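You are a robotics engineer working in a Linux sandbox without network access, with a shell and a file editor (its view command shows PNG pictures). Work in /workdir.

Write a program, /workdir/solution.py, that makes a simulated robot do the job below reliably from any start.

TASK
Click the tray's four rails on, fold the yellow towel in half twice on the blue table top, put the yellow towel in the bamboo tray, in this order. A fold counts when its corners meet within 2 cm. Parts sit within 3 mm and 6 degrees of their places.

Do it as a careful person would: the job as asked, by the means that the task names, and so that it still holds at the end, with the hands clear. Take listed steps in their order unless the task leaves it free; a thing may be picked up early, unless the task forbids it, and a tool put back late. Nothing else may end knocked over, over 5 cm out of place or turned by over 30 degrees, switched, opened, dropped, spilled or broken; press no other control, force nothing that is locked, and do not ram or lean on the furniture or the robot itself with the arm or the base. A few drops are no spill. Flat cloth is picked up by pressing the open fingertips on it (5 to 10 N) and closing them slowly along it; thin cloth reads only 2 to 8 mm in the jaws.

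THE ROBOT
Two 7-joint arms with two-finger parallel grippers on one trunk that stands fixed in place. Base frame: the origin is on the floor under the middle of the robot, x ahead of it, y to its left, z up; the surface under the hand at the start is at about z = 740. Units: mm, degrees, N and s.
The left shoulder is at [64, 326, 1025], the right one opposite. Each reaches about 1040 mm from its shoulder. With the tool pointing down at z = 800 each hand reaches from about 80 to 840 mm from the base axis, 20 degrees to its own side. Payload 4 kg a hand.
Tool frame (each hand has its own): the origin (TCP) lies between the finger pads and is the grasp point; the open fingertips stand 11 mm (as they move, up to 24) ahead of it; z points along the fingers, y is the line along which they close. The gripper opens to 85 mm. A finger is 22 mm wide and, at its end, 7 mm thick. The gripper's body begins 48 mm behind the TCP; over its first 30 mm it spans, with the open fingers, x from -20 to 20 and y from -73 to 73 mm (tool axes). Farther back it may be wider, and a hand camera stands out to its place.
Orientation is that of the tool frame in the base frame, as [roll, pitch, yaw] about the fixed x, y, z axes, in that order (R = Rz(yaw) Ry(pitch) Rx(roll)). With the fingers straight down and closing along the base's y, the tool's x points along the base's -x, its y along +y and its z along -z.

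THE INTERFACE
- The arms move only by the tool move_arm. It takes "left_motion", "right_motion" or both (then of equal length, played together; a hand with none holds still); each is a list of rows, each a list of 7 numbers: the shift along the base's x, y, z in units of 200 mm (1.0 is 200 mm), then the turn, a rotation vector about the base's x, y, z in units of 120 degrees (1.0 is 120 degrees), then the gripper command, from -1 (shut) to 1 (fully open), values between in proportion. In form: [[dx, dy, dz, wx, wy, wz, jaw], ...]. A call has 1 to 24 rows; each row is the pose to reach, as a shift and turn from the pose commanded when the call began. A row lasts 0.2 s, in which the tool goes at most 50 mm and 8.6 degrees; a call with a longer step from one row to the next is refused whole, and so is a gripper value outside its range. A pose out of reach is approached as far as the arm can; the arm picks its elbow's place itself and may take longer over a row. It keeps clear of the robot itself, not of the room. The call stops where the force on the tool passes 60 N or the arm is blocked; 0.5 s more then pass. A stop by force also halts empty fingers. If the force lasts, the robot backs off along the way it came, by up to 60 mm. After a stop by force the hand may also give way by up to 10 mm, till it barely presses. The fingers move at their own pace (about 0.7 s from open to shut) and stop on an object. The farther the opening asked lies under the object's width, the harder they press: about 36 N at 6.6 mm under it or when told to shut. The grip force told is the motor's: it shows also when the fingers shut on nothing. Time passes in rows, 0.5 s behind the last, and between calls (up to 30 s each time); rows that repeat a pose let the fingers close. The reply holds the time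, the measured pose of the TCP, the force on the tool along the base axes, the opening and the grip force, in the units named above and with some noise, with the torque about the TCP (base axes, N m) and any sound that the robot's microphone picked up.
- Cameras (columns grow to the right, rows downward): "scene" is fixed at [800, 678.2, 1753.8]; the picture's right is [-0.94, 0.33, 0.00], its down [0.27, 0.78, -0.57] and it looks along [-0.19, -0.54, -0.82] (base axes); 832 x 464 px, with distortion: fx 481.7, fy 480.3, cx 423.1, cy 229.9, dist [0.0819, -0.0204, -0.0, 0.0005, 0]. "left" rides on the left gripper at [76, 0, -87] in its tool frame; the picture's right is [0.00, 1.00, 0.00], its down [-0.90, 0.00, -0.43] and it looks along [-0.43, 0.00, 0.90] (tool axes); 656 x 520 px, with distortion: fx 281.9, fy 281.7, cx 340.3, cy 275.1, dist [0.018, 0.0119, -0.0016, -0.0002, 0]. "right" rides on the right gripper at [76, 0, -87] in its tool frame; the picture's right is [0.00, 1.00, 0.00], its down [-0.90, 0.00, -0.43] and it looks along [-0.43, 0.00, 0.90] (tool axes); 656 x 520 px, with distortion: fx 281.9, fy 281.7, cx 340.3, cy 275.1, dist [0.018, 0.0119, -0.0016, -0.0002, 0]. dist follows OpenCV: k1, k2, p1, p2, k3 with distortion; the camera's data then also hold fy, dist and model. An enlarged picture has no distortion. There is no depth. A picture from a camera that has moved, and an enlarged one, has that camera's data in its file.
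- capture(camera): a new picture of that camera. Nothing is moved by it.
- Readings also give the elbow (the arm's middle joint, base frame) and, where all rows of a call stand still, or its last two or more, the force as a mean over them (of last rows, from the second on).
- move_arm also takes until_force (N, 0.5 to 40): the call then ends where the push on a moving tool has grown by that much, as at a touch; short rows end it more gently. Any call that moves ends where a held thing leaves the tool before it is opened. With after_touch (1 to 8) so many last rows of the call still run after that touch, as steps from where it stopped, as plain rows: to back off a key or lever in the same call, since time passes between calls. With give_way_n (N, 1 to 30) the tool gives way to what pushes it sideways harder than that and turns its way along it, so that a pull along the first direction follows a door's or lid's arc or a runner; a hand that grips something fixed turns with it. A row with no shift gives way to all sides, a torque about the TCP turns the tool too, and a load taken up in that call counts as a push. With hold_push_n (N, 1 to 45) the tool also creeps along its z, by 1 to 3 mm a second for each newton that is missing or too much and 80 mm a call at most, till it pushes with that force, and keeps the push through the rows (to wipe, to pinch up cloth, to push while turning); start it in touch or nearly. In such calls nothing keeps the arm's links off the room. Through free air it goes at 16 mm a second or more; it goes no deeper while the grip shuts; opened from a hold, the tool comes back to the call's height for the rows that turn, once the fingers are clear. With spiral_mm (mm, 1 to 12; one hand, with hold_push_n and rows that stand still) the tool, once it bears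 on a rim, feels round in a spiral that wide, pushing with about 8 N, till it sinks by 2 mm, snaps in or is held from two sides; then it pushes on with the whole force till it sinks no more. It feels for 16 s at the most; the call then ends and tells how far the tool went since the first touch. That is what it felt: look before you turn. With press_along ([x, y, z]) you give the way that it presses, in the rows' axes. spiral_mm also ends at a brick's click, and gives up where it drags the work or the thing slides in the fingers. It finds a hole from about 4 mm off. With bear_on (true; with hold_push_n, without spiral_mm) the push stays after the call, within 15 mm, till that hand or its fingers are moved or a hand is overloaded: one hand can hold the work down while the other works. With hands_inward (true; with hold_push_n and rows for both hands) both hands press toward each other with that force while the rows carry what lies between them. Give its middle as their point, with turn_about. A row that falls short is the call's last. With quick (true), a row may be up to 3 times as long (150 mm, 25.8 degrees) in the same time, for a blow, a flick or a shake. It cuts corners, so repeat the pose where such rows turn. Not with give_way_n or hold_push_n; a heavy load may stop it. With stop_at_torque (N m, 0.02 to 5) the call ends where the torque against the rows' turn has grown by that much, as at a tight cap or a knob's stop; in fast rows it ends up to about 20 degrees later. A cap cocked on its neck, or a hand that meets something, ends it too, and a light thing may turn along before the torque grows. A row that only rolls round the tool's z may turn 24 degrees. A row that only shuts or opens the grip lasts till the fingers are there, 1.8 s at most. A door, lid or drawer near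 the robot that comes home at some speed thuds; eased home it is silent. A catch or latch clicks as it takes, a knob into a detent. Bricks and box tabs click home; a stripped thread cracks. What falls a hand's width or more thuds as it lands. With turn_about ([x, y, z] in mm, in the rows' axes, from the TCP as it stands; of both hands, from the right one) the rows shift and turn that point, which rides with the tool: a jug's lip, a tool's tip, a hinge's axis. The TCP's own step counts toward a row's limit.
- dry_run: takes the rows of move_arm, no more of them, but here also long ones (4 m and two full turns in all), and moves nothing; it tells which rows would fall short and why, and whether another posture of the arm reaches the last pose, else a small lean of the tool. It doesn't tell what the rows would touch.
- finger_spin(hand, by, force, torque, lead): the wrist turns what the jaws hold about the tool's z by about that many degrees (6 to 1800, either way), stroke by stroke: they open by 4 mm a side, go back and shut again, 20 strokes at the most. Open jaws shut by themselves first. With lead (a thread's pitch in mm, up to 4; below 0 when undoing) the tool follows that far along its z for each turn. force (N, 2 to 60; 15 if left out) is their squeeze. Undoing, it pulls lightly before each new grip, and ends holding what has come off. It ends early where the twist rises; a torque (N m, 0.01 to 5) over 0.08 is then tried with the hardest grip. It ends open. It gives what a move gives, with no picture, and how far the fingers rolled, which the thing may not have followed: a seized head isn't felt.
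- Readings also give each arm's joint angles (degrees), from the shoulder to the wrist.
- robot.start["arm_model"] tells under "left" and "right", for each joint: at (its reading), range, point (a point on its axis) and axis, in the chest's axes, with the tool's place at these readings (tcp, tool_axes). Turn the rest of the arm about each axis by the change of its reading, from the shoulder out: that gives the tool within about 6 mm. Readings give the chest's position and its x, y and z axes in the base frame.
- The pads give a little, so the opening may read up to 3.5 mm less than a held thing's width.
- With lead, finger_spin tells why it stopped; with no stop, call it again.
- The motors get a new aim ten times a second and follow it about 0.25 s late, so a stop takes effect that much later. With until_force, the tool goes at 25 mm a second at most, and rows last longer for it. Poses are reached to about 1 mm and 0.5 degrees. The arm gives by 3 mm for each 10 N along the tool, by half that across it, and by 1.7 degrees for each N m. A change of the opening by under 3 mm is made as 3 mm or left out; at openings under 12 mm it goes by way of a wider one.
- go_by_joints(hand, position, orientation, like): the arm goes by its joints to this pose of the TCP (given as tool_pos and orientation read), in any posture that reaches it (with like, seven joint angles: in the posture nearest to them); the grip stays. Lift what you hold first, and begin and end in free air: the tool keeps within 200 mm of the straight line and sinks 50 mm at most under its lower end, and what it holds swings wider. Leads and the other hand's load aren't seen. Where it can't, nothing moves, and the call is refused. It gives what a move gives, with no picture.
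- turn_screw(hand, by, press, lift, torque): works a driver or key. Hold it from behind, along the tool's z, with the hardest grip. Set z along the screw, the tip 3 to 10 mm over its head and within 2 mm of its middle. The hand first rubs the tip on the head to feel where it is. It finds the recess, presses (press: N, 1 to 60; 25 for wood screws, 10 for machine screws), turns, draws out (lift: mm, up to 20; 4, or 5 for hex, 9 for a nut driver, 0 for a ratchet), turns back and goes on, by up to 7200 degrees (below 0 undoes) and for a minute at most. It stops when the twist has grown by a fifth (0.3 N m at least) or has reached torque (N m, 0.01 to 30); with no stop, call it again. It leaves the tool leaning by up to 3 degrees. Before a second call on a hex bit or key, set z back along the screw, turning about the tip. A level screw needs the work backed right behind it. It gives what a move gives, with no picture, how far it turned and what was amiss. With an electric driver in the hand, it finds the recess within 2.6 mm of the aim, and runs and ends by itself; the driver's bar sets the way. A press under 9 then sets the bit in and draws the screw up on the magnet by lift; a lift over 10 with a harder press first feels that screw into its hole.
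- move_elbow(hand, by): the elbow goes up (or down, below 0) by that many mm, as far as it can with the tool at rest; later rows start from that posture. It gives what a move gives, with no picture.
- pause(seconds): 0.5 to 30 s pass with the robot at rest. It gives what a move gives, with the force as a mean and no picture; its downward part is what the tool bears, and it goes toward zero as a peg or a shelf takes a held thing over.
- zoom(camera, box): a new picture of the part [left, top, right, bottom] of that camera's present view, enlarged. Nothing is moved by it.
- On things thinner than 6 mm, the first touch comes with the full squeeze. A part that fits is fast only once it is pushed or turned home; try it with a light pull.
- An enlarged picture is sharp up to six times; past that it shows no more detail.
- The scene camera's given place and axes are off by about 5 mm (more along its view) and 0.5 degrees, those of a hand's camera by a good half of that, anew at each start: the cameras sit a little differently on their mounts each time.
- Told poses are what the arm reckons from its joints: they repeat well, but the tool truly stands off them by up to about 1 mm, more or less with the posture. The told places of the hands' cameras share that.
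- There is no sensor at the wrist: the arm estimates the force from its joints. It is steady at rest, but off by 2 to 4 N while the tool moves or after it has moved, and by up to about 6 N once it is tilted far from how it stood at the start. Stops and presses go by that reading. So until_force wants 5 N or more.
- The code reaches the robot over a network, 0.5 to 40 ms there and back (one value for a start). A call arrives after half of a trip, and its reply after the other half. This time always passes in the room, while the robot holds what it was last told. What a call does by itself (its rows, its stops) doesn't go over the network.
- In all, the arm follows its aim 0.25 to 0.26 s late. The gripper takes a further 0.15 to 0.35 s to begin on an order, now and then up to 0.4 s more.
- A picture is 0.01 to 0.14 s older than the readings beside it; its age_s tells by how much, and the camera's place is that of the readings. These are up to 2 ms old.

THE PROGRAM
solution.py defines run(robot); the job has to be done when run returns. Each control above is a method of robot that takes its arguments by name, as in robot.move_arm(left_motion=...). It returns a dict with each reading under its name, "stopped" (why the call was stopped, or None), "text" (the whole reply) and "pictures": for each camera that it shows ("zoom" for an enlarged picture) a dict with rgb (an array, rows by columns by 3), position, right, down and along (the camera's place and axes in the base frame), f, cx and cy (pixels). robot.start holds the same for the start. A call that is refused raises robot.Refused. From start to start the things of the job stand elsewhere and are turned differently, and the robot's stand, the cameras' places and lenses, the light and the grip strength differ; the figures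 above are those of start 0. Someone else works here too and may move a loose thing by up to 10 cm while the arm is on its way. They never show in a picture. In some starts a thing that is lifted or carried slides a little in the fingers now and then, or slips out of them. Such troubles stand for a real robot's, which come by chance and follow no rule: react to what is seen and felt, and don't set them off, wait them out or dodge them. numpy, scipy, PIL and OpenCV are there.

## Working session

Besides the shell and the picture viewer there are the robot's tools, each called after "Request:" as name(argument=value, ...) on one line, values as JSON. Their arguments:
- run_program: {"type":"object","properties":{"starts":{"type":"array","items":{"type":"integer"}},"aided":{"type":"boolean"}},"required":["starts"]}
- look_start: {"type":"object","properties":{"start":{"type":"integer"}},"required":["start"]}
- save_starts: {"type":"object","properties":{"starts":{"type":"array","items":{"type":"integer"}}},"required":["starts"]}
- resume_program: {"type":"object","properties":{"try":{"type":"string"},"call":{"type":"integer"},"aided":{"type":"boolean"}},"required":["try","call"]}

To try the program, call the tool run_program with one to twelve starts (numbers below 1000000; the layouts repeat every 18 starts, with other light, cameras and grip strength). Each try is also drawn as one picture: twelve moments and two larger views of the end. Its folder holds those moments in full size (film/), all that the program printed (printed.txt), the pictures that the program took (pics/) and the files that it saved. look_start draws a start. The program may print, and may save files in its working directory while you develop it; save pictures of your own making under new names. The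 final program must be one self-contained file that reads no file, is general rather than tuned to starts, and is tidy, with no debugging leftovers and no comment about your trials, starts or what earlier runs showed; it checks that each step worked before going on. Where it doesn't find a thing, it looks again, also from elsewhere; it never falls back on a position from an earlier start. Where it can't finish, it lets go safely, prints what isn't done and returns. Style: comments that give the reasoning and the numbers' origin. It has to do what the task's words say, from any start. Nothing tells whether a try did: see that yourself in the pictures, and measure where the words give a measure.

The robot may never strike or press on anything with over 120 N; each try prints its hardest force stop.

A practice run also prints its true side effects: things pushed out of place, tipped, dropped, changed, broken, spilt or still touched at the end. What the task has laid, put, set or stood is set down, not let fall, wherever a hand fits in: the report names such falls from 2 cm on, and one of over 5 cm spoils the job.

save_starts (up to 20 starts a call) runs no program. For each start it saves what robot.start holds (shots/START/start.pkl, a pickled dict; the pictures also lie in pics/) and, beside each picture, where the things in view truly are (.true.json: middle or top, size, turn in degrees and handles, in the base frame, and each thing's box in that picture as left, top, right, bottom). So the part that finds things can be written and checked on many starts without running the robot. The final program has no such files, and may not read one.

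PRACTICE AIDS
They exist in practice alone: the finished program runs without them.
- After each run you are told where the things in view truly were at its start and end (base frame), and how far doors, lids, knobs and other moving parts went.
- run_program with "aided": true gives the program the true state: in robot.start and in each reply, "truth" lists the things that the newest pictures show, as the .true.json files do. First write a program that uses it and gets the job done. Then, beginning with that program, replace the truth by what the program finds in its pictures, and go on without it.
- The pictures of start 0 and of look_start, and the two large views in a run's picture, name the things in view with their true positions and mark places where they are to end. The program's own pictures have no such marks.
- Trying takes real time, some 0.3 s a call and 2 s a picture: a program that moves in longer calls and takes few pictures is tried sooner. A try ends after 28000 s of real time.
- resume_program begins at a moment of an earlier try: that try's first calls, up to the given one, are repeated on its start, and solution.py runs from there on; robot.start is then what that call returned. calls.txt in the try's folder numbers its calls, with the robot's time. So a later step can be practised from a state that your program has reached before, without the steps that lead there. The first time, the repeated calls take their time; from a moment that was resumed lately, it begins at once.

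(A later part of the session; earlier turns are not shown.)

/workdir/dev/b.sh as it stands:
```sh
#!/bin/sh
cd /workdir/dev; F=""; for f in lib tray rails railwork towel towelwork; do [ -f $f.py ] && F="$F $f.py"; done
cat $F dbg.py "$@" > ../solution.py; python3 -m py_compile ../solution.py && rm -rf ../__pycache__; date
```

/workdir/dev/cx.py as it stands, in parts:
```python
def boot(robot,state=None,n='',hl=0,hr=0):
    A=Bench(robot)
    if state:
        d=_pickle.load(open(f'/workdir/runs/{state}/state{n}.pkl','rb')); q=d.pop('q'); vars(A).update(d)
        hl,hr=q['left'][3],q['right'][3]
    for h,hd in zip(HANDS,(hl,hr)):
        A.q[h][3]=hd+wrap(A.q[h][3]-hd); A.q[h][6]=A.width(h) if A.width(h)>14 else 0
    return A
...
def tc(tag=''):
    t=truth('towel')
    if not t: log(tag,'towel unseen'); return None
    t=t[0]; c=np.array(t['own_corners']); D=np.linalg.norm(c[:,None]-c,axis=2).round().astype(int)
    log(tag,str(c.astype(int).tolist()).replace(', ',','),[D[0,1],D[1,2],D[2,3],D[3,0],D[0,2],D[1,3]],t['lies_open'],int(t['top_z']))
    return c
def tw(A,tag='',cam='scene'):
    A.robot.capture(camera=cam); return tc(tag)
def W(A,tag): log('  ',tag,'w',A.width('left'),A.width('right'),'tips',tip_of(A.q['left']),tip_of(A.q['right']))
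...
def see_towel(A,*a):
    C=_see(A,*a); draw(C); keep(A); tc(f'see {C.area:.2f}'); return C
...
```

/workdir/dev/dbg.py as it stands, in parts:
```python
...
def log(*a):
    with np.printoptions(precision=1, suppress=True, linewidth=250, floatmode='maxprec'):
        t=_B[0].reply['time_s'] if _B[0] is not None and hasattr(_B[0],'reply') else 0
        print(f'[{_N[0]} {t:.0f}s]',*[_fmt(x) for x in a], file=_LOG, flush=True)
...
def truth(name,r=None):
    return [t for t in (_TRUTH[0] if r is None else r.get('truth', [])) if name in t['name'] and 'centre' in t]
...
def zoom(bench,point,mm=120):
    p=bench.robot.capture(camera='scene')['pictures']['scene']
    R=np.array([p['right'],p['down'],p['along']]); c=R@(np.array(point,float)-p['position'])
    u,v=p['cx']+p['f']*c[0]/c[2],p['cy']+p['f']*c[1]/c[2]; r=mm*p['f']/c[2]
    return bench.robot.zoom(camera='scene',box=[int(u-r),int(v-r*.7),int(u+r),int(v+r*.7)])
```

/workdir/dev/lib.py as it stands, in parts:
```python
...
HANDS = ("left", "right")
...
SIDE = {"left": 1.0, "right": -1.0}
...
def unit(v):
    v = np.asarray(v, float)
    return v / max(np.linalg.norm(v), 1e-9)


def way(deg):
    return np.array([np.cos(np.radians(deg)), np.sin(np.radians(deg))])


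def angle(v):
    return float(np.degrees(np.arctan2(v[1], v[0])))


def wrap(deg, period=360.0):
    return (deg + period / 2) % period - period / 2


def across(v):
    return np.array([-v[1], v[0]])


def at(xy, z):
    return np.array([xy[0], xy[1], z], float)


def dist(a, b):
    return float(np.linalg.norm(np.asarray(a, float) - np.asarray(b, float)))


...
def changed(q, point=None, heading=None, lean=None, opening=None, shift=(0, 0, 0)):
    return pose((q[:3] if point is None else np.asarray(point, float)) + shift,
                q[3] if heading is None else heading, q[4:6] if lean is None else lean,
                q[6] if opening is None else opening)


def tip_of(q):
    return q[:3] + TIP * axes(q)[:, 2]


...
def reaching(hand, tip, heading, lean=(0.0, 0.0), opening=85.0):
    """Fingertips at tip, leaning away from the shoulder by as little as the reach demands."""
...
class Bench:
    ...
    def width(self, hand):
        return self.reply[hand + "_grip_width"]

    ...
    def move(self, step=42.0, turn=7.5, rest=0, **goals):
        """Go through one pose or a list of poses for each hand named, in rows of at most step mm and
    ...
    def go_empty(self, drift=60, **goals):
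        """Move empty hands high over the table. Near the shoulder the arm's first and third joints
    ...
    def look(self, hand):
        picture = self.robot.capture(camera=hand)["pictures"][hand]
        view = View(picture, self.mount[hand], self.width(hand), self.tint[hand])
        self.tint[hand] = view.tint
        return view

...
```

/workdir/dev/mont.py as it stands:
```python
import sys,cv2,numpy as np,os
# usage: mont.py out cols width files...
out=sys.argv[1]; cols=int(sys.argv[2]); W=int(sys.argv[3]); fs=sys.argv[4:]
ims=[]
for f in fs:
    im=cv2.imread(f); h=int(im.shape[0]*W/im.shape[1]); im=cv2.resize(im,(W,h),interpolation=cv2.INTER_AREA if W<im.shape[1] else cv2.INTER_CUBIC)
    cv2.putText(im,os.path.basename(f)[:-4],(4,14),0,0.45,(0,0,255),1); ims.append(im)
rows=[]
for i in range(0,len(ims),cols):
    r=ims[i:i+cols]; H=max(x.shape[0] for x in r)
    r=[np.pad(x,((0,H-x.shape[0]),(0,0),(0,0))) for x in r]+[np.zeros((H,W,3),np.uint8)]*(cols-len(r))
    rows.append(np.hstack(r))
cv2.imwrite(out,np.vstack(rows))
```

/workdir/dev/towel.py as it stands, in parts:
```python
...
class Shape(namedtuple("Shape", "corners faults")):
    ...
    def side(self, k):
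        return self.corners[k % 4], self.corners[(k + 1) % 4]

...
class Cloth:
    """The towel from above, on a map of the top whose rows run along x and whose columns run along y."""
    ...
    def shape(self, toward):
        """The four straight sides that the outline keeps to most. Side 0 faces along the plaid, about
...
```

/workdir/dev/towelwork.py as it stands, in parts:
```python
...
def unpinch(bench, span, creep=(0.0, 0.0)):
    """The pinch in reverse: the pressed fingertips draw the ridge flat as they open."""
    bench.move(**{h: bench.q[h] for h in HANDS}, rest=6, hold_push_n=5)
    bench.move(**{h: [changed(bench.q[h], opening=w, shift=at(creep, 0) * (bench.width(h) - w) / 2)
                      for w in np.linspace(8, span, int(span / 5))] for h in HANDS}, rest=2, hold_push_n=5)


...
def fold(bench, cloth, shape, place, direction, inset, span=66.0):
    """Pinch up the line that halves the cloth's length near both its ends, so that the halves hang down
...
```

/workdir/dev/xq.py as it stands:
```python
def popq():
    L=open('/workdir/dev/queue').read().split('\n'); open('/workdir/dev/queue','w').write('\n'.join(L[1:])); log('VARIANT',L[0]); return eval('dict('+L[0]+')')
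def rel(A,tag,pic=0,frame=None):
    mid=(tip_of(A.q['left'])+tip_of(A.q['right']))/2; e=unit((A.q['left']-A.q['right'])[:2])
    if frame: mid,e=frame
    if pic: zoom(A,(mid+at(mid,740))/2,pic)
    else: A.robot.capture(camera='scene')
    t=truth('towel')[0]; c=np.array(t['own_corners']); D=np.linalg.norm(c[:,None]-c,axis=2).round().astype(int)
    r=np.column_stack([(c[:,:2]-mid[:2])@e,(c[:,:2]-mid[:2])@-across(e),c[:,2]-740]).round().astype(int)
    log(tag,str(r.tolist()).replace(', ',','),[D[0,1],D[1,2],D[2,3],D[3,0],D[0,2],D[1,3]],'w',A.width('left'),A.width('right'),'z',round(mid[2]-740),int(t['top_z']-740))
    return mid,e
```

View /workdir/pics/m.png

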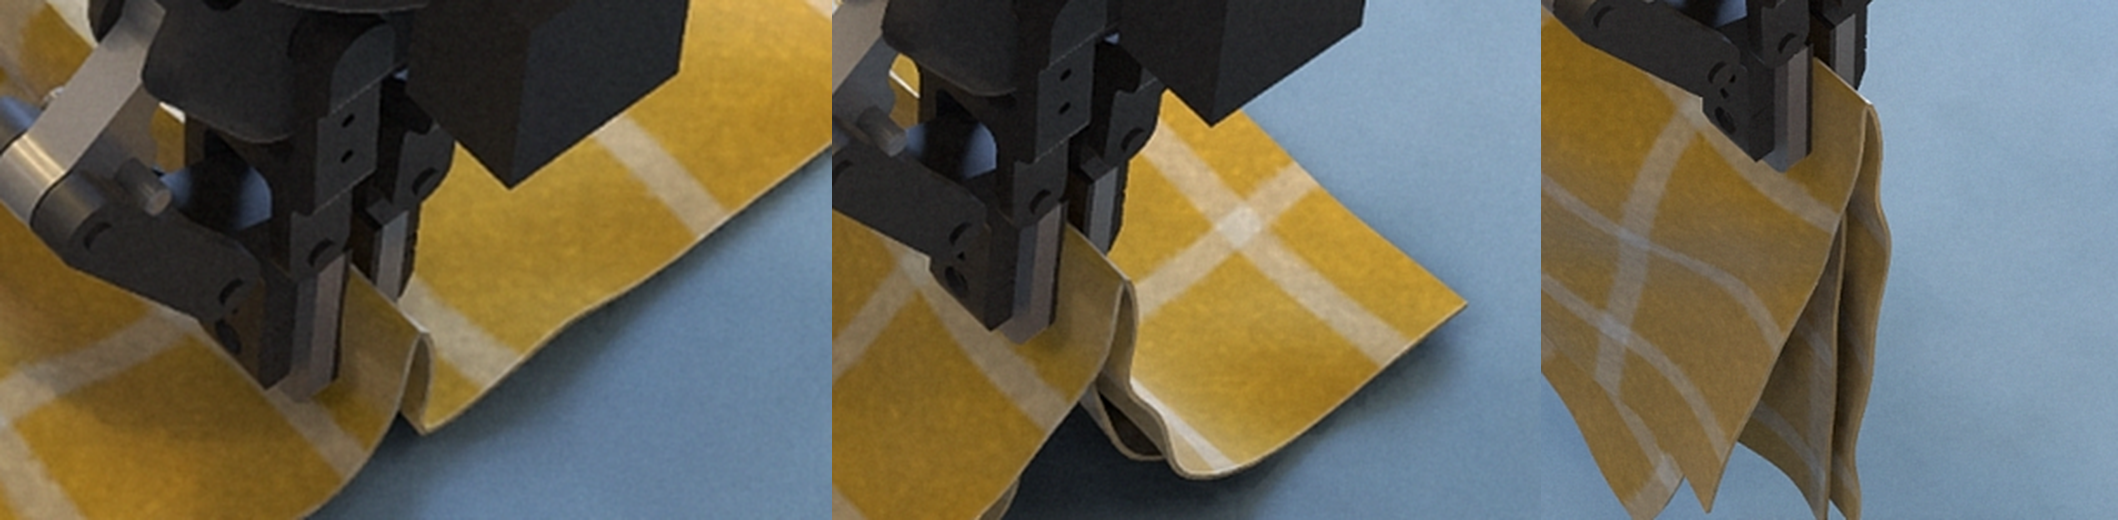

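```bash
cd /workdir/dev; cat > e1.py <<'E'
def TC(A):
    A.robot.capture(camera='scene'); return np.array(truth('towel')[0]['own_corners'])
def hands(P,e,z,opening=0.,lean=(0,0)):
    """P: hand -> xy; e: heading from right to left; cameras outward"""
    return {h:reaching(h,at(P[h],z),e-180*(h=='right'),np.array(lean,float),opening) for h in P}
def go(A,sts,**k): A.move(**{h:[s[h] for s in sts] for h in sts[0]},**k)
def hem_pinch(A,L,R,d,span,tail,along=20,push=7,creep=1.,n=5):
    e=unit(L-R); hd=angle(e); hd=90+wrap(hd-90)
    P={'left':L-along*e+d*(tail+span/2),'right':R+along*e+d*(tail+span/2)}
    A.go_empty(30,**hands(P,hd,860,span)); A.move(**hands(P,hd,752,span))
    A.move(**{h:A.q[h] for h in HANDS},rest=6,hold_push_n=push)
    A.move(**{h:[changed(A.q[h],opening=w,shift=at(d,0)*creep*(span-w)/2) for w in np.linspace(span-4,0,max(2,int(span/n)))] for h in HANDS},rest=2,hold_push_n=push)
    return {h:tip_of(A.q[h])[:2] for h in HANDS},hd
def report(A,tag,ids,ref,d,hd):
    c=TC(A); out=[]
    for h in HANDS:
        for i in np.atleast_1d(ids[h]):
            r=c[i,:2]-ref[h]; out.append([int(round(x)) for x in (r@d,r@way(hd)*SIDE[h],c[i,2]-740)])
    log(tag,str(out).replace(', ',','),'w',A.width('left'),A.width('right'),'top',int(truth('towel')[0]['top_z']-740)); return c
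def pics(A,on):
    if on:
        for h in HANDS: A.robot.zoom(camera=h,box=[190,220,490,450])
def flip(A,D=240,span=30,tail=14,zend=8,sweep=70,op=30,pic=0,along=20,**k):
    c=TC(A); o=np.argsort(c[:,0]); far=sorted(o[2:],key=lambda i:-c[i,1]); ids=dict(zip(HANDS,far))
    L,R=c[far,:2]; d=across(unit(L-R))
    P,hd=hem_pinch(A,L,R,d,span,tail,along,**k); m=tail+span
    report(A,' pinched',ids,P,d,hd); pics(A,pic)
    r=D/2-m; S=lambda s,z,w=0.:hands({h:P[h]+s*d for h in P},hd,740+z,w)
    go(A,[S(r*.8,r*.85),S(r*1.2,r*.85),S(2*r,zend+8),S(2*r,zend)],step=15)
    G={'left':L+D*d,'right':R+D*d}
    report(A,' down',ids,G,d,hd); pics(A,pic)
    go(A,[S(2*r,zend,op)]); 
    if pic: report(A,' open',ids,G,d,hd); pics(A,pic)
    if sweep: go(A,[S(2*r+sweep,zend,op)],step=10)
    go(A,[S(2*r+sweep,60,op)]); go(A,[S(2*r+sweep,60,85)])
    report(A,'FLIP',ids,G,d,hd); pics(A,pic)
def relay(A,span=30,tail=14,y=150,pic=0,along=20,x0=400,**k):
    c=TC(A); o=np.argsort(c[:,0]); near=sorted(o[:2],key=lambda i:-c[i,1]); ids=dict(zip(HANDS,near))
    L,R=c[near,:2]; d=-across(unit(L-R))
    P,hd=hem_pinch(A,L,R,d,span,tail,along,**k); m=tail+span; gap=dist(*P.values())
    report(A,' pinched',ids,P,d,hd)
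    H=313-m; S=lambda x,z:hands({h:np.array([x,y+SIDE[h]*gap/2]) for h in P},90,740+z)
    go(A,[hands({h:P[h]+d*150 for h in P},hd,740+H*.6),S(600,H+50),S(x0+313+60,H+35)],step=20)
    go(A,[S(x0+313-10,H-5),S(x0+m+H*.4,H*.4),S(x0+m,10)],step=15)
    d=np.array([1.,0]); G={h:np.array([x0,y+SIDE[h]*(gap/2+along)]) for h in HANDS}
    unpinch(A,span,d); A.move(**{h:changed(A.q[h],shift=(0,0,60)) for h in HANDS}); A.move(**{h:changed(A.q[h],opening=85) for h in HANDS})
    report(A,'RELAY',ids,G,d,90); pics(A,pic); tc('   ')
    A.towel=np.array([x0+156,y])
E
cat > x9.py <<'E'
def run(robot):
  try:
    A=boot(robot,'051_start71',182); tw(A,'start')
    y=TC(A)[:,1].mean()
    for v in (dict(span=30,tail=14,pic=1),dict(span=24,tail=8,pic=1),dict(span=44,tail=12,pic=0)):
        log('==',v); flip(A,**v); zoom(A,(500,y,745),260)
        relay(A,y=y,span=v['span'],tail=v['tail']); zoom(A,(550,y,745),260)
  except Exception: log('FAILED',_tb.format_exc())
E
./b.sh cx.py xq.py e1.py x9.py; grep -n "" ../runs/051_start71/calls.txt | sed -n 180,185p | cut -c1-100
```

```text
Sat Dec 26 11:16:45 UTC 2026
180:180 306.1 s move_arm
181:181 310.4 s move_arm
182:182 310.4 s capture
183:183 313.4 s move_arm
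184:184 313.5 s capture
185:185 315.4 s move_arm
```

Request:
resume_program(try="051_start71", call=182, aided=true)

```text
start 71: the program ran to its end; ended at 366 s after 52 calls; force stops 0; side effects: none; picture: runs/052_start71/film.png
truly, at the start (base frame, mm): bamboo tray middle [598.0, -316.0, 758.0], turned 92.0 degrees; long tray rail middle [381.0, 124.0, 747.0], turned 102.0 degrees; long tray rail middle [365.0, 356.0, 747.0], turned -120.0 degrees; short tray rail middle [432.0, 240.0, 753.0], turned -1.0 degrees; short tray rail middle [639.0, 174.0, 747.0], turned -108.0 degrees; yellow towel middle [519.0, -41.0, 760.0], its own corners [[458.0, 59.0, 741.0], [455.0, -84.0, 741.0], [633.0, -103.0, 741.0], [579.0, 87.0, 741.0]], 22% lying open; blue table top top [571.0, -65.0, 740.0], turned 90.0 degrees; bamboo tray top [598.0, -316.0, 748.0], turned -88.0 degrees; cutlery divider middle [411.0, 510.0, 795.0], turned -90.0 degrees; cutlery holder middle [508.0, 510.0, 784.0], turned -90.0 degrees; cutlery divider middle [375.0, 510.0, 795.0], turned -90.0 degrees; divider packing middle [393.0, 510.0, 752.0], turned -90.0 degrees; drain bung middle [313.0, 510.0, 751.0], turned -90.0 degrees; glass prong middle [485.0, 595.0, 801.0], turned -90.0 degrees; glass prong middle [529.0, 595.0, 801.0], turned -90.0 degrees; glass prong middle [441.0, 595.0, 801.0], turned -90.0 degrees
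truly, at the end (base frame, mm): bamboo tray middle [598.0, -316.0, 758.0], turned 92.0 degrees; long tray rail middle [602.0, -422.0, 779.0], turned 92.0 degrees; long tray rail middle [593.0, -210.0, 779.0], turned 92.0 degrees; short tray rail middle [455.0, -322.0, 779.0], turned -88.0 degrees; short tray rail middle [741.0, -311.0, 779.0], turned -88.0 degrees; yellow towel middle [548.0, 79.0, 743.0], its own corners [[453.0, 308.0, 741.0], [463.0, -146.0, 741.0], [632.0, -144.0, 741.0], [622.0, 306.0, 741.0]], 72% lying open; blue table top top [571.0, -65.0, 740.0], turned 90.0 degrees; bamboo tray top [598.0, -316.0, 748.0], turned -88.0 degrees; cutlery holder middle [508.0, 510.0, 784.0], turned -90.0 degrees; cutlery divider middle [411.0, 510.0, 795.0], turned -90.0 degrees; divider packing middle [393.0, 510.0, 752.0], turned -90.0 degrees; cutlery divider middle [375.0, 510.0, 795.0], turned -90.0 degrees; glass prong middle [529.0, 595.0, 801.0], turned -90.0 degrees; glass prong middle [485.0, 595.0, 801.0], turned -90.0 degrees; prong packing middle [463.0, 595.0, 753.0], turned -90.0 degrees; drain bung middle [313.0, 510.0, 751.0], turned -90.0 degrees
```

```bash
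cd /workdir; cat runs/052_start71/log.txt | cut -c1-200; python3 dev/mont.py pics/m.png 4 420 runs/052_start71/pics/*zoom.png
```

```text
[1 310s] start [[387,308,741],[391,-143,741],[702,-145,741],[700,308,741]] (451 311 453 313 552 547) 0.97 747
[2 310s] == {'span': 30, 'tail': 14, 'pic': 1}
[8 320s]  pinched [[-15,20,1],[-17,22,1]] w 2.90 1.20 top 15
[12 324s]  down [[-59,0,3],[-72,-2,23]] w 2.90 0.80 top 23
[16 326s]  open [[-61,-2,5],[-82,-2,28]] w 29.6 30.0 top 29
[22 330s] FLIP [[-56,-2,5],[-62,-2,27]] w 85.2 85.2 top 27
[32 337s]  pinched [[-16,19,1],[-17,21,1]] w 2.30 2.90 top 22
[41 358s] RELAY [[53,1,1],[59,4,1]] w 84.8 85.2 top 23
[41 358s]     [[453,307,741],[459,-146,741],[649,-145,741],[646,307,741]] (453 190 452 193 493 490) 0.78 763
[43 358s] == {'span': 24, 'tail': 8, 'pic': 1}
[49 365s]  pinched [[-6,20,1],[-15,18,1]] w 0.00 8.80 top 22
[52 365s]   STOP stopped in row 3 (right hand): the held thing left the tool None
[52 366s] FAILED Traceback (most recent call last):
  File "solution.py", line 1497, in run
    log('==',v); flip(A,**v); zoom(A,(500,y,745),260)
                 ~~~~^^^^^^^
  File "solution.py", line 1472, in flip
    go(A,[S(r*.8,r*.85),S(r*1.2,r*.85),S(2*r,zend+8),S(2*r,zend)],step=15)
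    ~~^^^^^^^^^^^^^^^^^^^^^^^^^^^^^^^^^^^^^^^^^^^^^^^^^^^^^^^^^^^^^^^^^^^^
  File "solution.py", line 1449, in go
    def go(A,sts,**k): A.move(**{h:[s[h] for s in sts] for h in sts[0]},**k)
                       ~~~~~~^^^^^^^^^^^^^^^^^^^^^^^^^^^^^^^^^^^^^^^^^^^^^^^
  File "solution.py", line 308, in move
    raise Mishap(reply["stopped"].split(";")[0])
<run_path>.Mishap: stopped in row 3 (right hand): the held thing left the tool
```

View /workdir/pics/m.png

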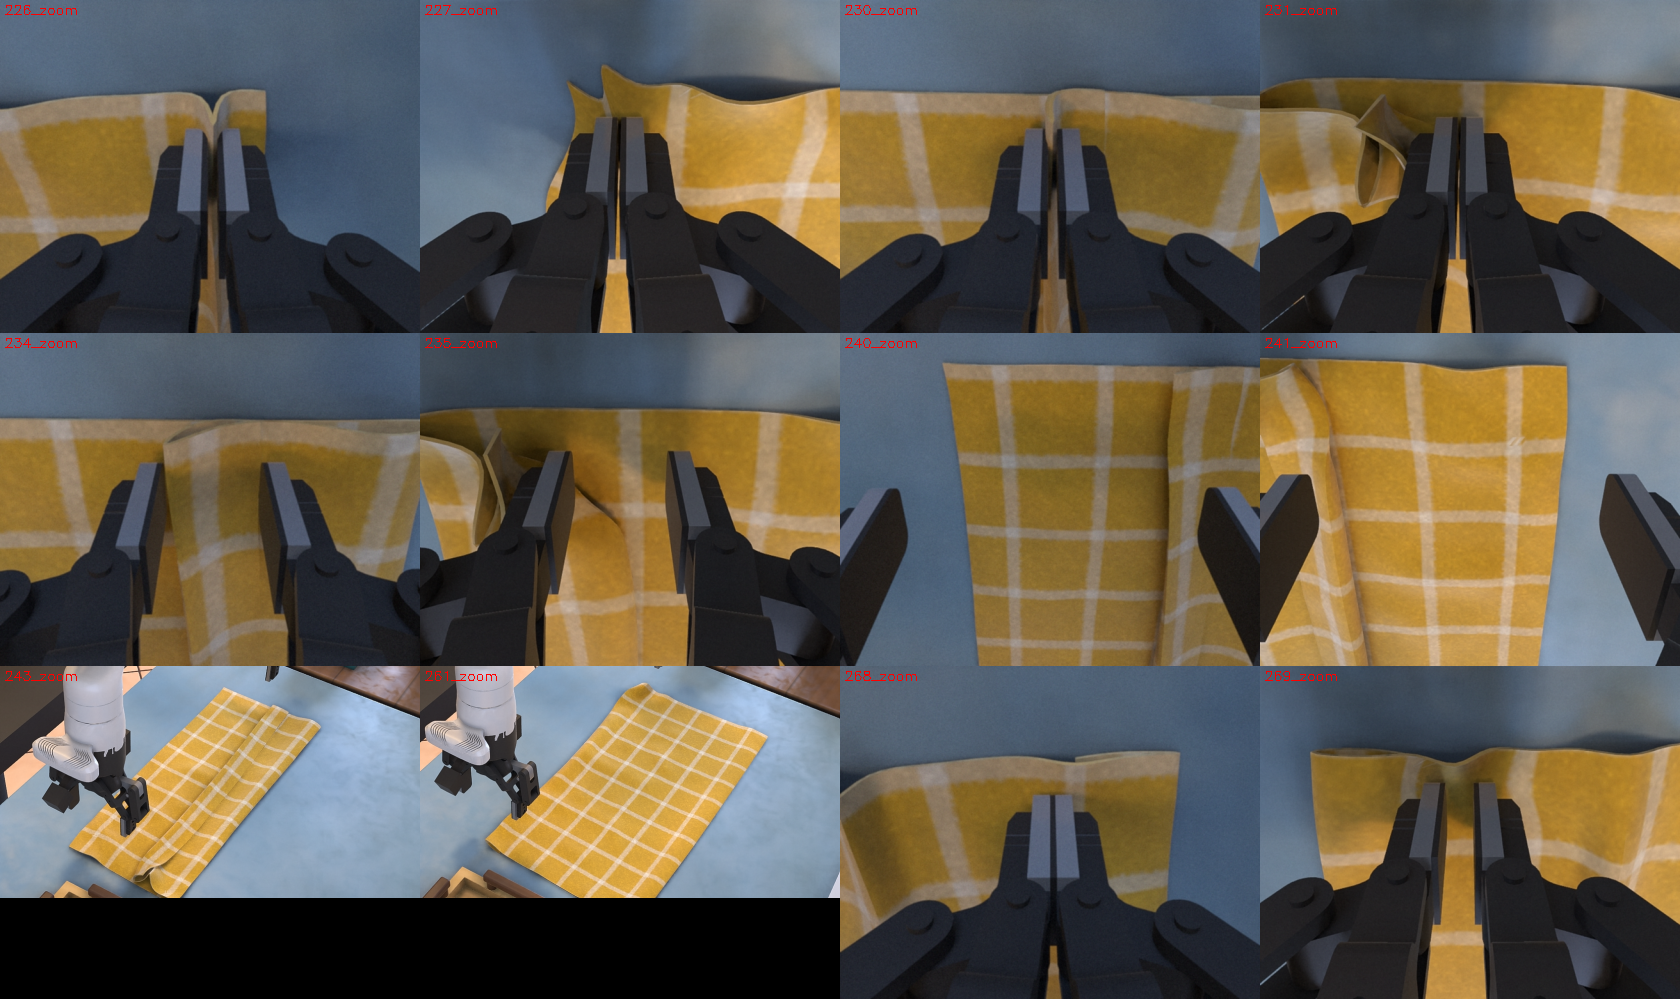

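```bash
cd /workdir/dev; cat > e2.py <<'E'
def zp(A,h): A.robot.zoom(camera=h,box=[220,205,460,395])
def one_pinch(A,h,xy,hd,span,push=7,n=5,end=0,pic=1,lift=55,regrip=0):
    Q=lambda z,w:reaching(h,at(xy,z),hd,opening=w)
    A.move(**{h:Q(830,span)}); A.move(**{h:Q(752,span)})
    A.move(**{h:A.q[h]},rest=6,hold_push_n=push); z0=tip_of(A.q[h])[2]
    ws=list(np.linspace(span-4,end,max(2,int(span/n)))); k=len([w for w in ws if w>16])
    A.move(**{h:[changed(A.q[h],opening=w) for w in ws[:k]]},rest=2,hold_push_n=push)
    if pic: zp(A,h)
    A.move(**{h:[changed(A.q[h],opening=w) for w in ws[k:]]},rest=2,hold_push_n=push); W=[A.width(h)]
    if pic: zp(A,h)
    q=A.q[h].copy()
    if regrip:
        A.move(**{h:changed(q,opening=16)}); A.move(**{h:changed(q,opening=16,shift=(0,0,regrip))}); A.move(**{h:changed(A.q[h],opening=end)}); W.append(A.width(h))
    for dz in (14,lift):
        try: A.move(**{h:changed(q,shift=(*(-way(hd)*dz*.2),dz))},step=10)
        except Mishap as m: log(m)
        W.append(A.width(h))
        if pic: zp(A,h)
    tc('  up'); log('  w',W,'F',np.array(A.reply[h+'_ft_force']),z0)
    A.move(**{h:changed(q,shift=(0,0,5))},step=12)
    A.move(**{h:A.q[h]},rest=6,hold_push_n=5)
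    A.move(**{h:[changed(A.q[h],opening=w) for w in np.linspace(8,min(span+6,85),int(span/5))]},rest=2,hold_push_n=5)
    A.move(**{h:changed(A.q[h],shift=(0,0,30))})
    if pic: zp(A,h)
    tc('  after')
E
cat > x9.py <<'E'
def run(robot):
  try:
    A=boot(robot,'051_start71',182); C=Cloth(A,A.look('right')); S=C.shape(0)
    fold(A,C,S,(560,60),-40,30,44.); C=see_towel(A,360); S=C.shape(-40); log(S.lengths,S.faults)
    a,b=S.side(0); e=unit(b-a); hd=angle(e)-90; n=way(hd)
    for s,v in ((-95,dict(span=66)),(95,dict(span=34)),(-30,dict(span=50,push=4)),(35,dict(span=50,push=12))):
        log('==',s,v); one_pinch(A,'right',(a+b)/2+s*e-28*n,hd,**v)
  except Exception: log('FAILED',_tb.format_exc())
_pinch=pinch
def pinch(b,*a):
    _pinch(b,*a); rel(b,'  pinched')
E
./b.sh cx.py xq.py e1.py e2.py x9.py
```

```text
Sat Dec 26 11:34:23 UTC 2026
```

Request:
resume_program(try="051_start71", call=182, aided=true)

```text
start 71: the program ran to its end; ended at 440 s after 86 calls; force stops 0; side effects: none; picture: runs/053_start71/film.png
truly, at the start (base frame, mm): bamboo tray middle [598.0, -316.0, 758.0], turned 92.0 degrees; long tray rail middle [381.0, 124.0, 747.0], turned 102.0 degrees; long tray rail middle [365.0, 356.0, 747.0], turned -120.0 degrees; short tray rail middle [432.0, 240.0, 753.0], turned -1.0 degrees; short tray rail middle [639.0, 174.0, 747.0], turned -108.0 degrees; yellow towel middle [519.0, -41.0, 760.0], its own corners [[458.0, 59.0, 741.0], [455.0, -84.0, 741.0], [633.0, -103.0, 741.0], [579.0, 87.0, 741.0]], 22% lying open; blue table top top [571.0, -65.0, 740.0], turned 90.0 degrees; bamboo tray top [598.0, -316.0, 748.0], turned -88.0 degrees; cutlery divider middle [411.0, 510.0, 795.0], turned -90.0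 degrees; cutlery holder middle [508.0, 510.0, 784.0], turned -90.0 degrees; cutlery divider middle [375.0, 510.0, 795.0], turned -90.0 degrees; divider packing middle [393.0, 510.0, 752.0], turned -90.0 degrees; drain bung middle [313.0, 510.0, 751.0], turned -90.0 degrees; glass prong middle [485.0, 595.0, 801.0], turned -90.0 degrees; glass prong middle [529.0, 595.0, 801.0], turned -90.0 degrees; glass prong middle [441.0, 595.0, 801.0], turned -90.0 degrees
truly, at the end (base frame, mm): bamboo tray middle [598.0, -316.0, 758.0], turned 92.0 degrees; long tray rail middle [602.0, -422.0, 779.0], turned 92.0 degrees; long tray rail middle [593.0, -210.0, 779.0], turned 92.0 degrees; short tray rail middle [455.0, -322.0, 779.0], turned -88.0 degrees; short tray rail middle [741.0, -311.0, 779.0], turned -88.0 degrees; yellow towel middle [606.0, 40.0, 746.0], its own corners [[602.0, -129.0, 741.0], [625.0, -113.0, 741.0], [723.0, 26.0, 743.0], [743.0, 15.0, 742.0]], 42% lying open; blue table top top [571.0, -65.0, 740.0], turned 90.0 degrees; bamboo tray top [598.0, -316.0, 748.0], turned -88.0 degrees; cutlery divider middle [411.0, 510.0, 795.0], turned -90.0 degrees; cutlery divider middle [375.0, 510.0, 795.0], turned -90.0 degrees; cutlery holder middle [508.0, 510.0, 784.0], turned -90.0 degrees; divider packing middle [393.0, 510.0, 752.0], turned -90.0 degrees; glass prong middle [397.0, 595.0, 801.0], turned -90.0 degrees; glass prong middle [441.0, 595.0, 801.0], turned -90.0 degrees; drain bung middle [313.0, 510.0, 751.0], turned -90.0 degrees; glass prong middle [485.0, 595.0, 801.0], turned -90.0 degrees
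```

```bash
cd /workdir; cat runs/053_start71/log.txt | cut -c1-200; python3 dev/mont.py pics/m.png 5 380 runs/053_start71/pics/*zoom.png
```

```text
[5 318s] < press_down None [670.7  79.6] [419.2  80. ]
[7 323s]   pinched [[-160,-209,1],[-154,205,1],[156,207,1],[155,-209,1]] (414 310 416 315 522 517) w 2.00 2.00 z 1 18
[22 348s] see 0.52 [[551,-126,741],[565,-123,745],[767,112,742],[760,110,741]] (15 310 7 315 321 304) 0.51 757
[22 348s] [319.7 230.9 319.7 229.9] [9.7 4.5 2.8 9.7]
[22 348s] == -95 {'span': 66}
[33 368s]   up [[593,-79,741],[586,-84,773],[755,53,742],[750,54,741]] (33 220 5 206 209 217) 0.43 829
[33 368s]   w (4.40 4.40 4.40) F [-1.3  0.9 -3.1] 735.2
[38 378s]   after [[541,-142,741],[559,-128,742],[763,76,742],[757,77,741]] (23 288 6 308 311 285) 0.49 763
[38 378s] == 95 {'span': 34}
[49 389s]   up [[557,-137,741],[577,-123,742],[776,92,742],[769,93,741]] (24 293 7 313 317 289) 0.50 762
[49 389s]   w (0.00 0.00 0.00) F [ 0.5  1.3 -2.6] 744.1
[54 396s]   after [[559,-136,741],[579,-122,742],[774,91,742],[768,91,741]] (24 289 6 309 313 285) 0.49 762
[54 396s] == -30 {'span': 50, 'push': 4}
[65 413s]   up [[615,-110,741],[631,-93,748],[766,58,742],[762,61,741]] (24 203 5 225 226 202) 0.43 820
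[65 413s]   w (4.80 4.40 4.40) F [ 0.9  0.1 -1.8] 738.5
[70 421s]   after [[576,-136,741],[597,-123,741],[777,83,742],[773,85,741]] (25 274 5 296 297 272) 0.48 764
[70 421s] == 35 {'span': 50, 'push': 12}
[81 433s]   up [[606,-128,741],[630,-110,743],[752,31,774],[757,40,748]] (30 189 28 226 218 197) 0.42 826
[81 433s]   w (7.50 4.00 4.00) F [ 0.7  0.2 -3.6] 738.2
[86 440s]   after [[602,-129,741],[625,-113,741],[723,26,743],[743,15,742]] (28 170 23 202 197 174) 0.42 770
```

View /workdir/pics/m.png

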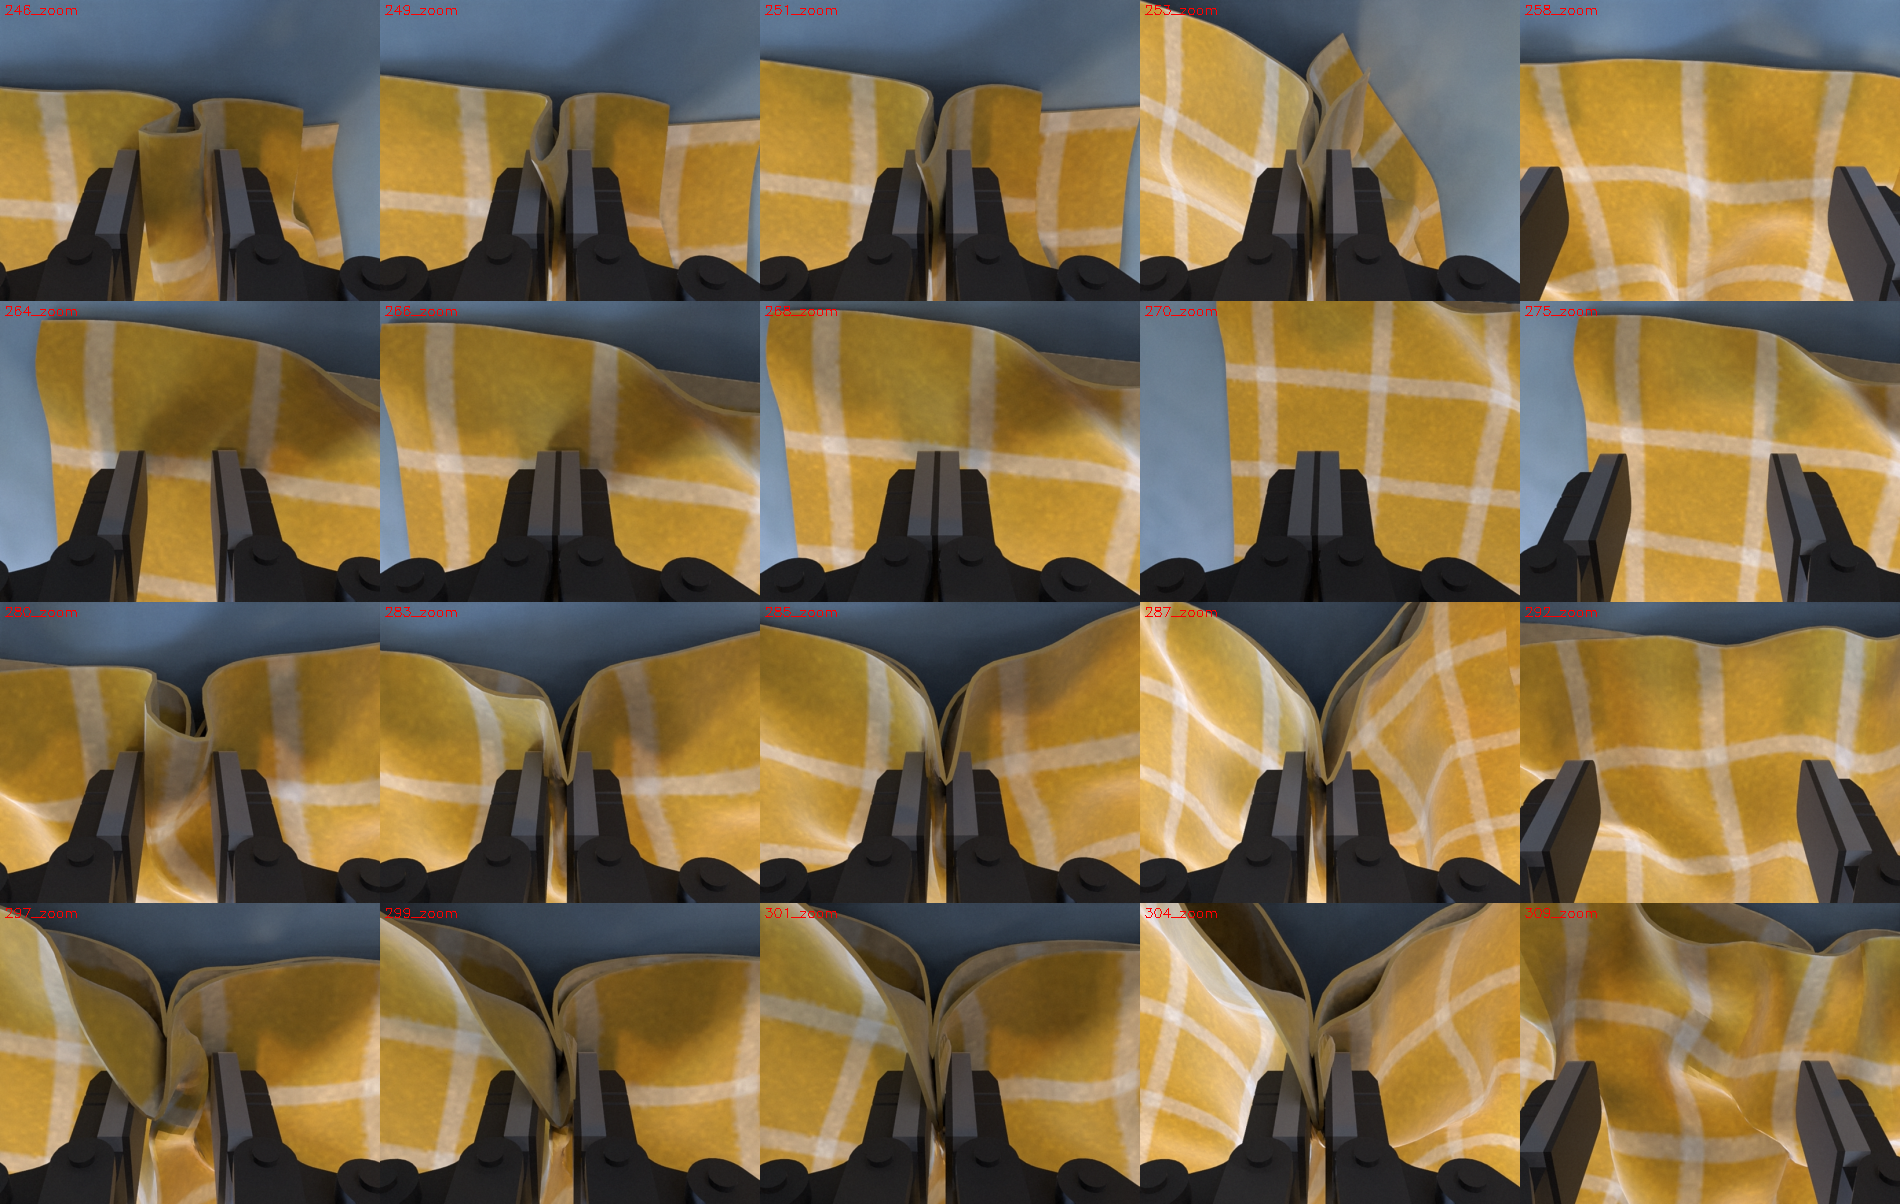

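```bash
cd /workdir; for s in 56 57 61 70 58; do echo == $s; sed -n '/RAILS DONE/,/SPREAD/p' runs/051_start$s/log.txt | grep -v "^ *File\|^ *[~^]\|^$" | cut -c1-330 | head -$([ $s = 70 ] && echo 16 || echo 14); done
```

```text
== 56
[157 244s] RAILS DONE
[159 246s] see 0.22 [[625,14,741],[577,-127,749],[754,-172,742],[769,-8,751]] (149 183 165 146 226 226) 0.21 811
[163 253s] < press_down None [752.5 -17.1] [ 738.3 -176.6]
[171 269s] see 0.47 [[591,74,741],[586,-60,747],[753,-148,741],[765,286,741]] (134 189 434 274 275 390) 0.45 792
[175 276s] < press_down None [589.  -37.6] [ 729.7 -146.2]
[177 280s]   REACH (left_joint angles: [57.5, 45.8, 6.8, 68.9, -5.8, 66.2, -102.6] left hand out of reach, approached as far as the arm can: row 3 (row 3: the arm would meet the other arm; short by 4.0 mm and 0.0 degrees) right_joint angles: [15.6, 56.4, -1.0, 45.2, 0.6, 78.8, 36.2]) {'left': array([ 406.6, -147.7,  766.1,   52.
[177 282s] PRINT Trying again, because a pose was out of reach
[179 283s]   REACH (left_joint angles: [57.5, 45.7, 6.8, 68.8, -5.7, 66.3, -102.6] left hand out of reach, approached as far as the arm can: row 1 (row 1: the arm would meet the other arm; short by 26.0 mm and 0.0 degrees) right_joint angles: [15.6, 56.4, -1.0, 45.2, 0.6, 78.8, 36.2]) {'left': array([ 400. , -146. ,  877.8,   52
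[179 284s] FAILED hand, CARRY_Z + 40)
    self.move(**{hand: reaching(hand, tip_of(q) + (z - q[2]) * UP, q[3], q[4:6], q[6])})
    raise Mishap("a pose was out of reach")
<run_path>.Mishap: a pose was out of reach
== 57
[130 206s] RAILS DONE
[132 208s] see 0.22 [[508,9,741],[505,-134,741],[683,-153,741],[629,37,741]] (143 179 198 124 238 211) 0.22 809
[133 208s]   reset left
[137 218s] < press_down None [633.8  17.8] [489.8 -28.7]
[145 233s] see 0.50 [[392,343,741],[434,127,743],[606,-36,741],[673,305,741]] (220 237 348 284 435 298) 0.49 778
[149 240s] < press_down None [432.3 149.7] [600.2 -19.5]
[152 246s]   REACH (left_joint angles: [61.3, 47.2, 15.0, 74.6, -12.7, 60.0, -89.3] left hand out of reach, approached as far as the arm can: row 2 (row 2: the arm would meet the other arm; short by 4.0 mm and 0.0 degrees) right_joint angles: [22.1, 58.6, 14.0, 49.2, -12.4, 73.4, 33.5]) {'left': array([ 403.6, -132.8,  766.8,   
[152 247s] PRINT Trying again, because a pose was out of reach
[154 249s]   REACH (left_joint angles: [61.3, 47.2, 15.0, 74.6, -12.7, 60.0, -89.3] left hand out of reach, approached as far as the arm can: row 1 (row 1: the arm would meet the other arm; short by 32.0 mm and 0.0 degrees) right_joint angles: [22.2, 58.6, 14.0, 49.2, -12.4, 73.4, 33.5]) {'left': array([ 401.2, -132.7,  840.4,  
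[154 250s] FAILED hand, CARRY_Z + 40)
    self.move(**{hand: reaching(hand, tip_of(q) + (z - q[2]) * UP, q[3], q[4:6], q[6])})
    raise Mishap("a pose was out of reach")
<run_path>.Mishap: a pose was out of reach
== 61
[233 352s] RAILS DONE
[235 354s] see 0.22 [[558,59,741],[555,-84,741],[733,-103,741],[679,87,741]] (143 179 198 124 238 211) 0.22 809
[239 360s] < press_down None [684.6  67.1] [541.8  25.4]
[247 374s] see 0.44 [[392,331,741],[462,131,743],[627,-16,745],[676,304,741]] (212 221 324 285 419 275) 0.43 777
[251 381s] < press_down None [458.7 151.9] [626.4  -1.6]
[254 387s]   REACH (left_joint angles: [62.6, 47.2, 17.6, 75.3, -15.3, 59.8, -90.1] left hand out of reach, approached as far as the arm can: row 2 (row 2: the arm would meet the other arm; short by 4.0 mm and 0.0 degrees) right_joint angles: [21.9, 58.7, 13.4, 48.3, -11.7, 74.1, 35.9]) {'left': array([ 403.1, -133.1,  768. ,   
[254 389s] PRINT Trying again, because a pose was out of reach
[256 390s]   REACH (left_joint angles: [62.6, 47.1, 17.7, 75.2, -15.3, 59.9, -90.1] left hand out of reach, approached as far as the arm can: row 1 (row 1: the arm would meet the other arm; short by 32.0 mm and 0.0 degrees) right_joint angles: [21.9, 58.8, 13.4, 48.3, -11.7, 74.2, 35.9]) {'left': array([ 400.8, -132.5,  841. ,  
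[256 391s] FAILED hand, CARRY_Z + 40)
    self.move(**{hand: reaching(hand, tip_of(q) + (z - q[2]) * UP, q[3], q[4:6], q[6])})
    raise Mishap("a pose was out of reach")
<run_path>.Mishap: a pose was out of reach
== 70
[150 247s] RAILS DONE
[152 249s] see 0.25 [[663,98,741],[650,-60,741],[835,-84,744],[811,103,741]] (159 187 189 148 250 229) 0.25 806
[153 249s]   REACH (left_joint angles: [11.0, 57.2, -17.0, 44.9, 15.8, 65.3, 55.6] left hand out of reach, approached as far as the arm can: row 12 (row 12: the arm would meet the other arm; short by 22.0 mm and 4.0 degrees) right_joint angles: [27.9, 68.9, -38.7, 21.7, 36.4, 90.0, -123.8]) {'left': array([ 400.2,  401. , 1020.1
[153 256s] PRINT Trying again, because a pose was out of reach
[158 262s] see 0.25 [[663,98,741],[650,-60,741],[835,-84,744],[811,103,741]] (159 187 189 148 250 229) 0.25 806
[159 262s]   reset right
[160 265s]   STOP stopped in row 13 (left hand): the arm was blocked (arm near the other arm) None
[160 270s] PRINT Trying again, because stopped in row 13 (left hand): the arm was blocked (arm near the other arm)
[165 277s] see 0.25 [[663,98,741],[650,-60,741],[835,-84,744],[811,103,741]] (159 187 189 148 250 229) 0.25 806
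[166 277s]   reset left
[167 281s]   STOP stopped in row 13 (left hand): the arm was blocked (arm near the other arm) None
[167 281s]   REACH (left_joint angles: [12.0, 62.9, -21.0, 32.9, 19.6, 73.7, 55.0] left hand out of reach, approached as far as the arm can: row 13 (row 13: the arm would meet the other arm; short by 21.0 mm and 5.0 degrees) right_joint angles: [35.1, 67.1, 14.1, 18.4, -13.1, 92.1, -109.1] right hand out of reach, approached as 
[167 285s] PRINT Trying again, because stopped in row 13 (left hand): the arm was blocked (arm near the other arm)
[171 291s] see 0.25 [[663,98,741],[650,-60,741],[835,-84,744],[811,103,741]] (159 187 189 148 250 229) 0.25 806
[172 291s]   REACH (left_joint angles: [11.8, 69.1, -35.5, 25.3, 35.2, 74.2, 61.6] left hand out of reach, approached as far as the arm can: row 13 (row 13: the arm would meet the other arm; short by 9.0 mm and 2.0 degrees) right_joint angles: [36.1, 67.1, 15.2, 21.3, -14.3, 88.2, -116.6] right hand out of reach, approached as f
[172 297s] PRINT Trying again, because a pose was out of reach
== 58
[197 297s] RAILS DONE
[199 299s] see 0.21 [[569,58,741],[505,-73,746],[659,-181,741],[694,24,748]] (146 188 208 130 255 212) 0.21 808
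[200 299s]   reset left
[201 302s]   STOP stopped in row 14 (left hand): the arm was blocked (arm near the other arm) None
[201 302s]   REACH (left_joint angles: [12.3, 67.0, -54.7, 34.3, 47.1, 94.2, 47.3] left hand out of reach, approached as far as the arm can: row 14 (row 14: the arm would meet the other arm; short by 14.0 mm and 4.0 degrees) right_joint angles: [52.9, 45.8, 30.8, 68.2, -21.0, 68.9, -110.7] right hand out of reach, approached as 
[201 307s] PRINT Trying again, because stopped in row 14 (left hand): the arm was blocked (arm near the other arm)
[205 312s] see 0.21 [[569,58,741],[505,-73,746],[659,-181,741],[694,24,748]] (146 188 208 130 255 212) 0.21 808
[206 312s]   reset left
[210 326s] < press_down None [676.9  18.1] [540.7  39.9]
[216 337s]   reset left
[220 346s] see 0.47 [[425,366,741],[453,136,744],[654,30,743],[702,304,755]] (232 227 278 284 407 301) 0.46 793
[224 357s] < press_down None [643.4  43.1] [444.8 157.9]
[230 366s]   reset left
[232 374s] see 0.67 [[357,164,741],[420,-131,741],[694,-122,742],[628,297,741]] (302 274 424 302 442 476) 0.66 786
```

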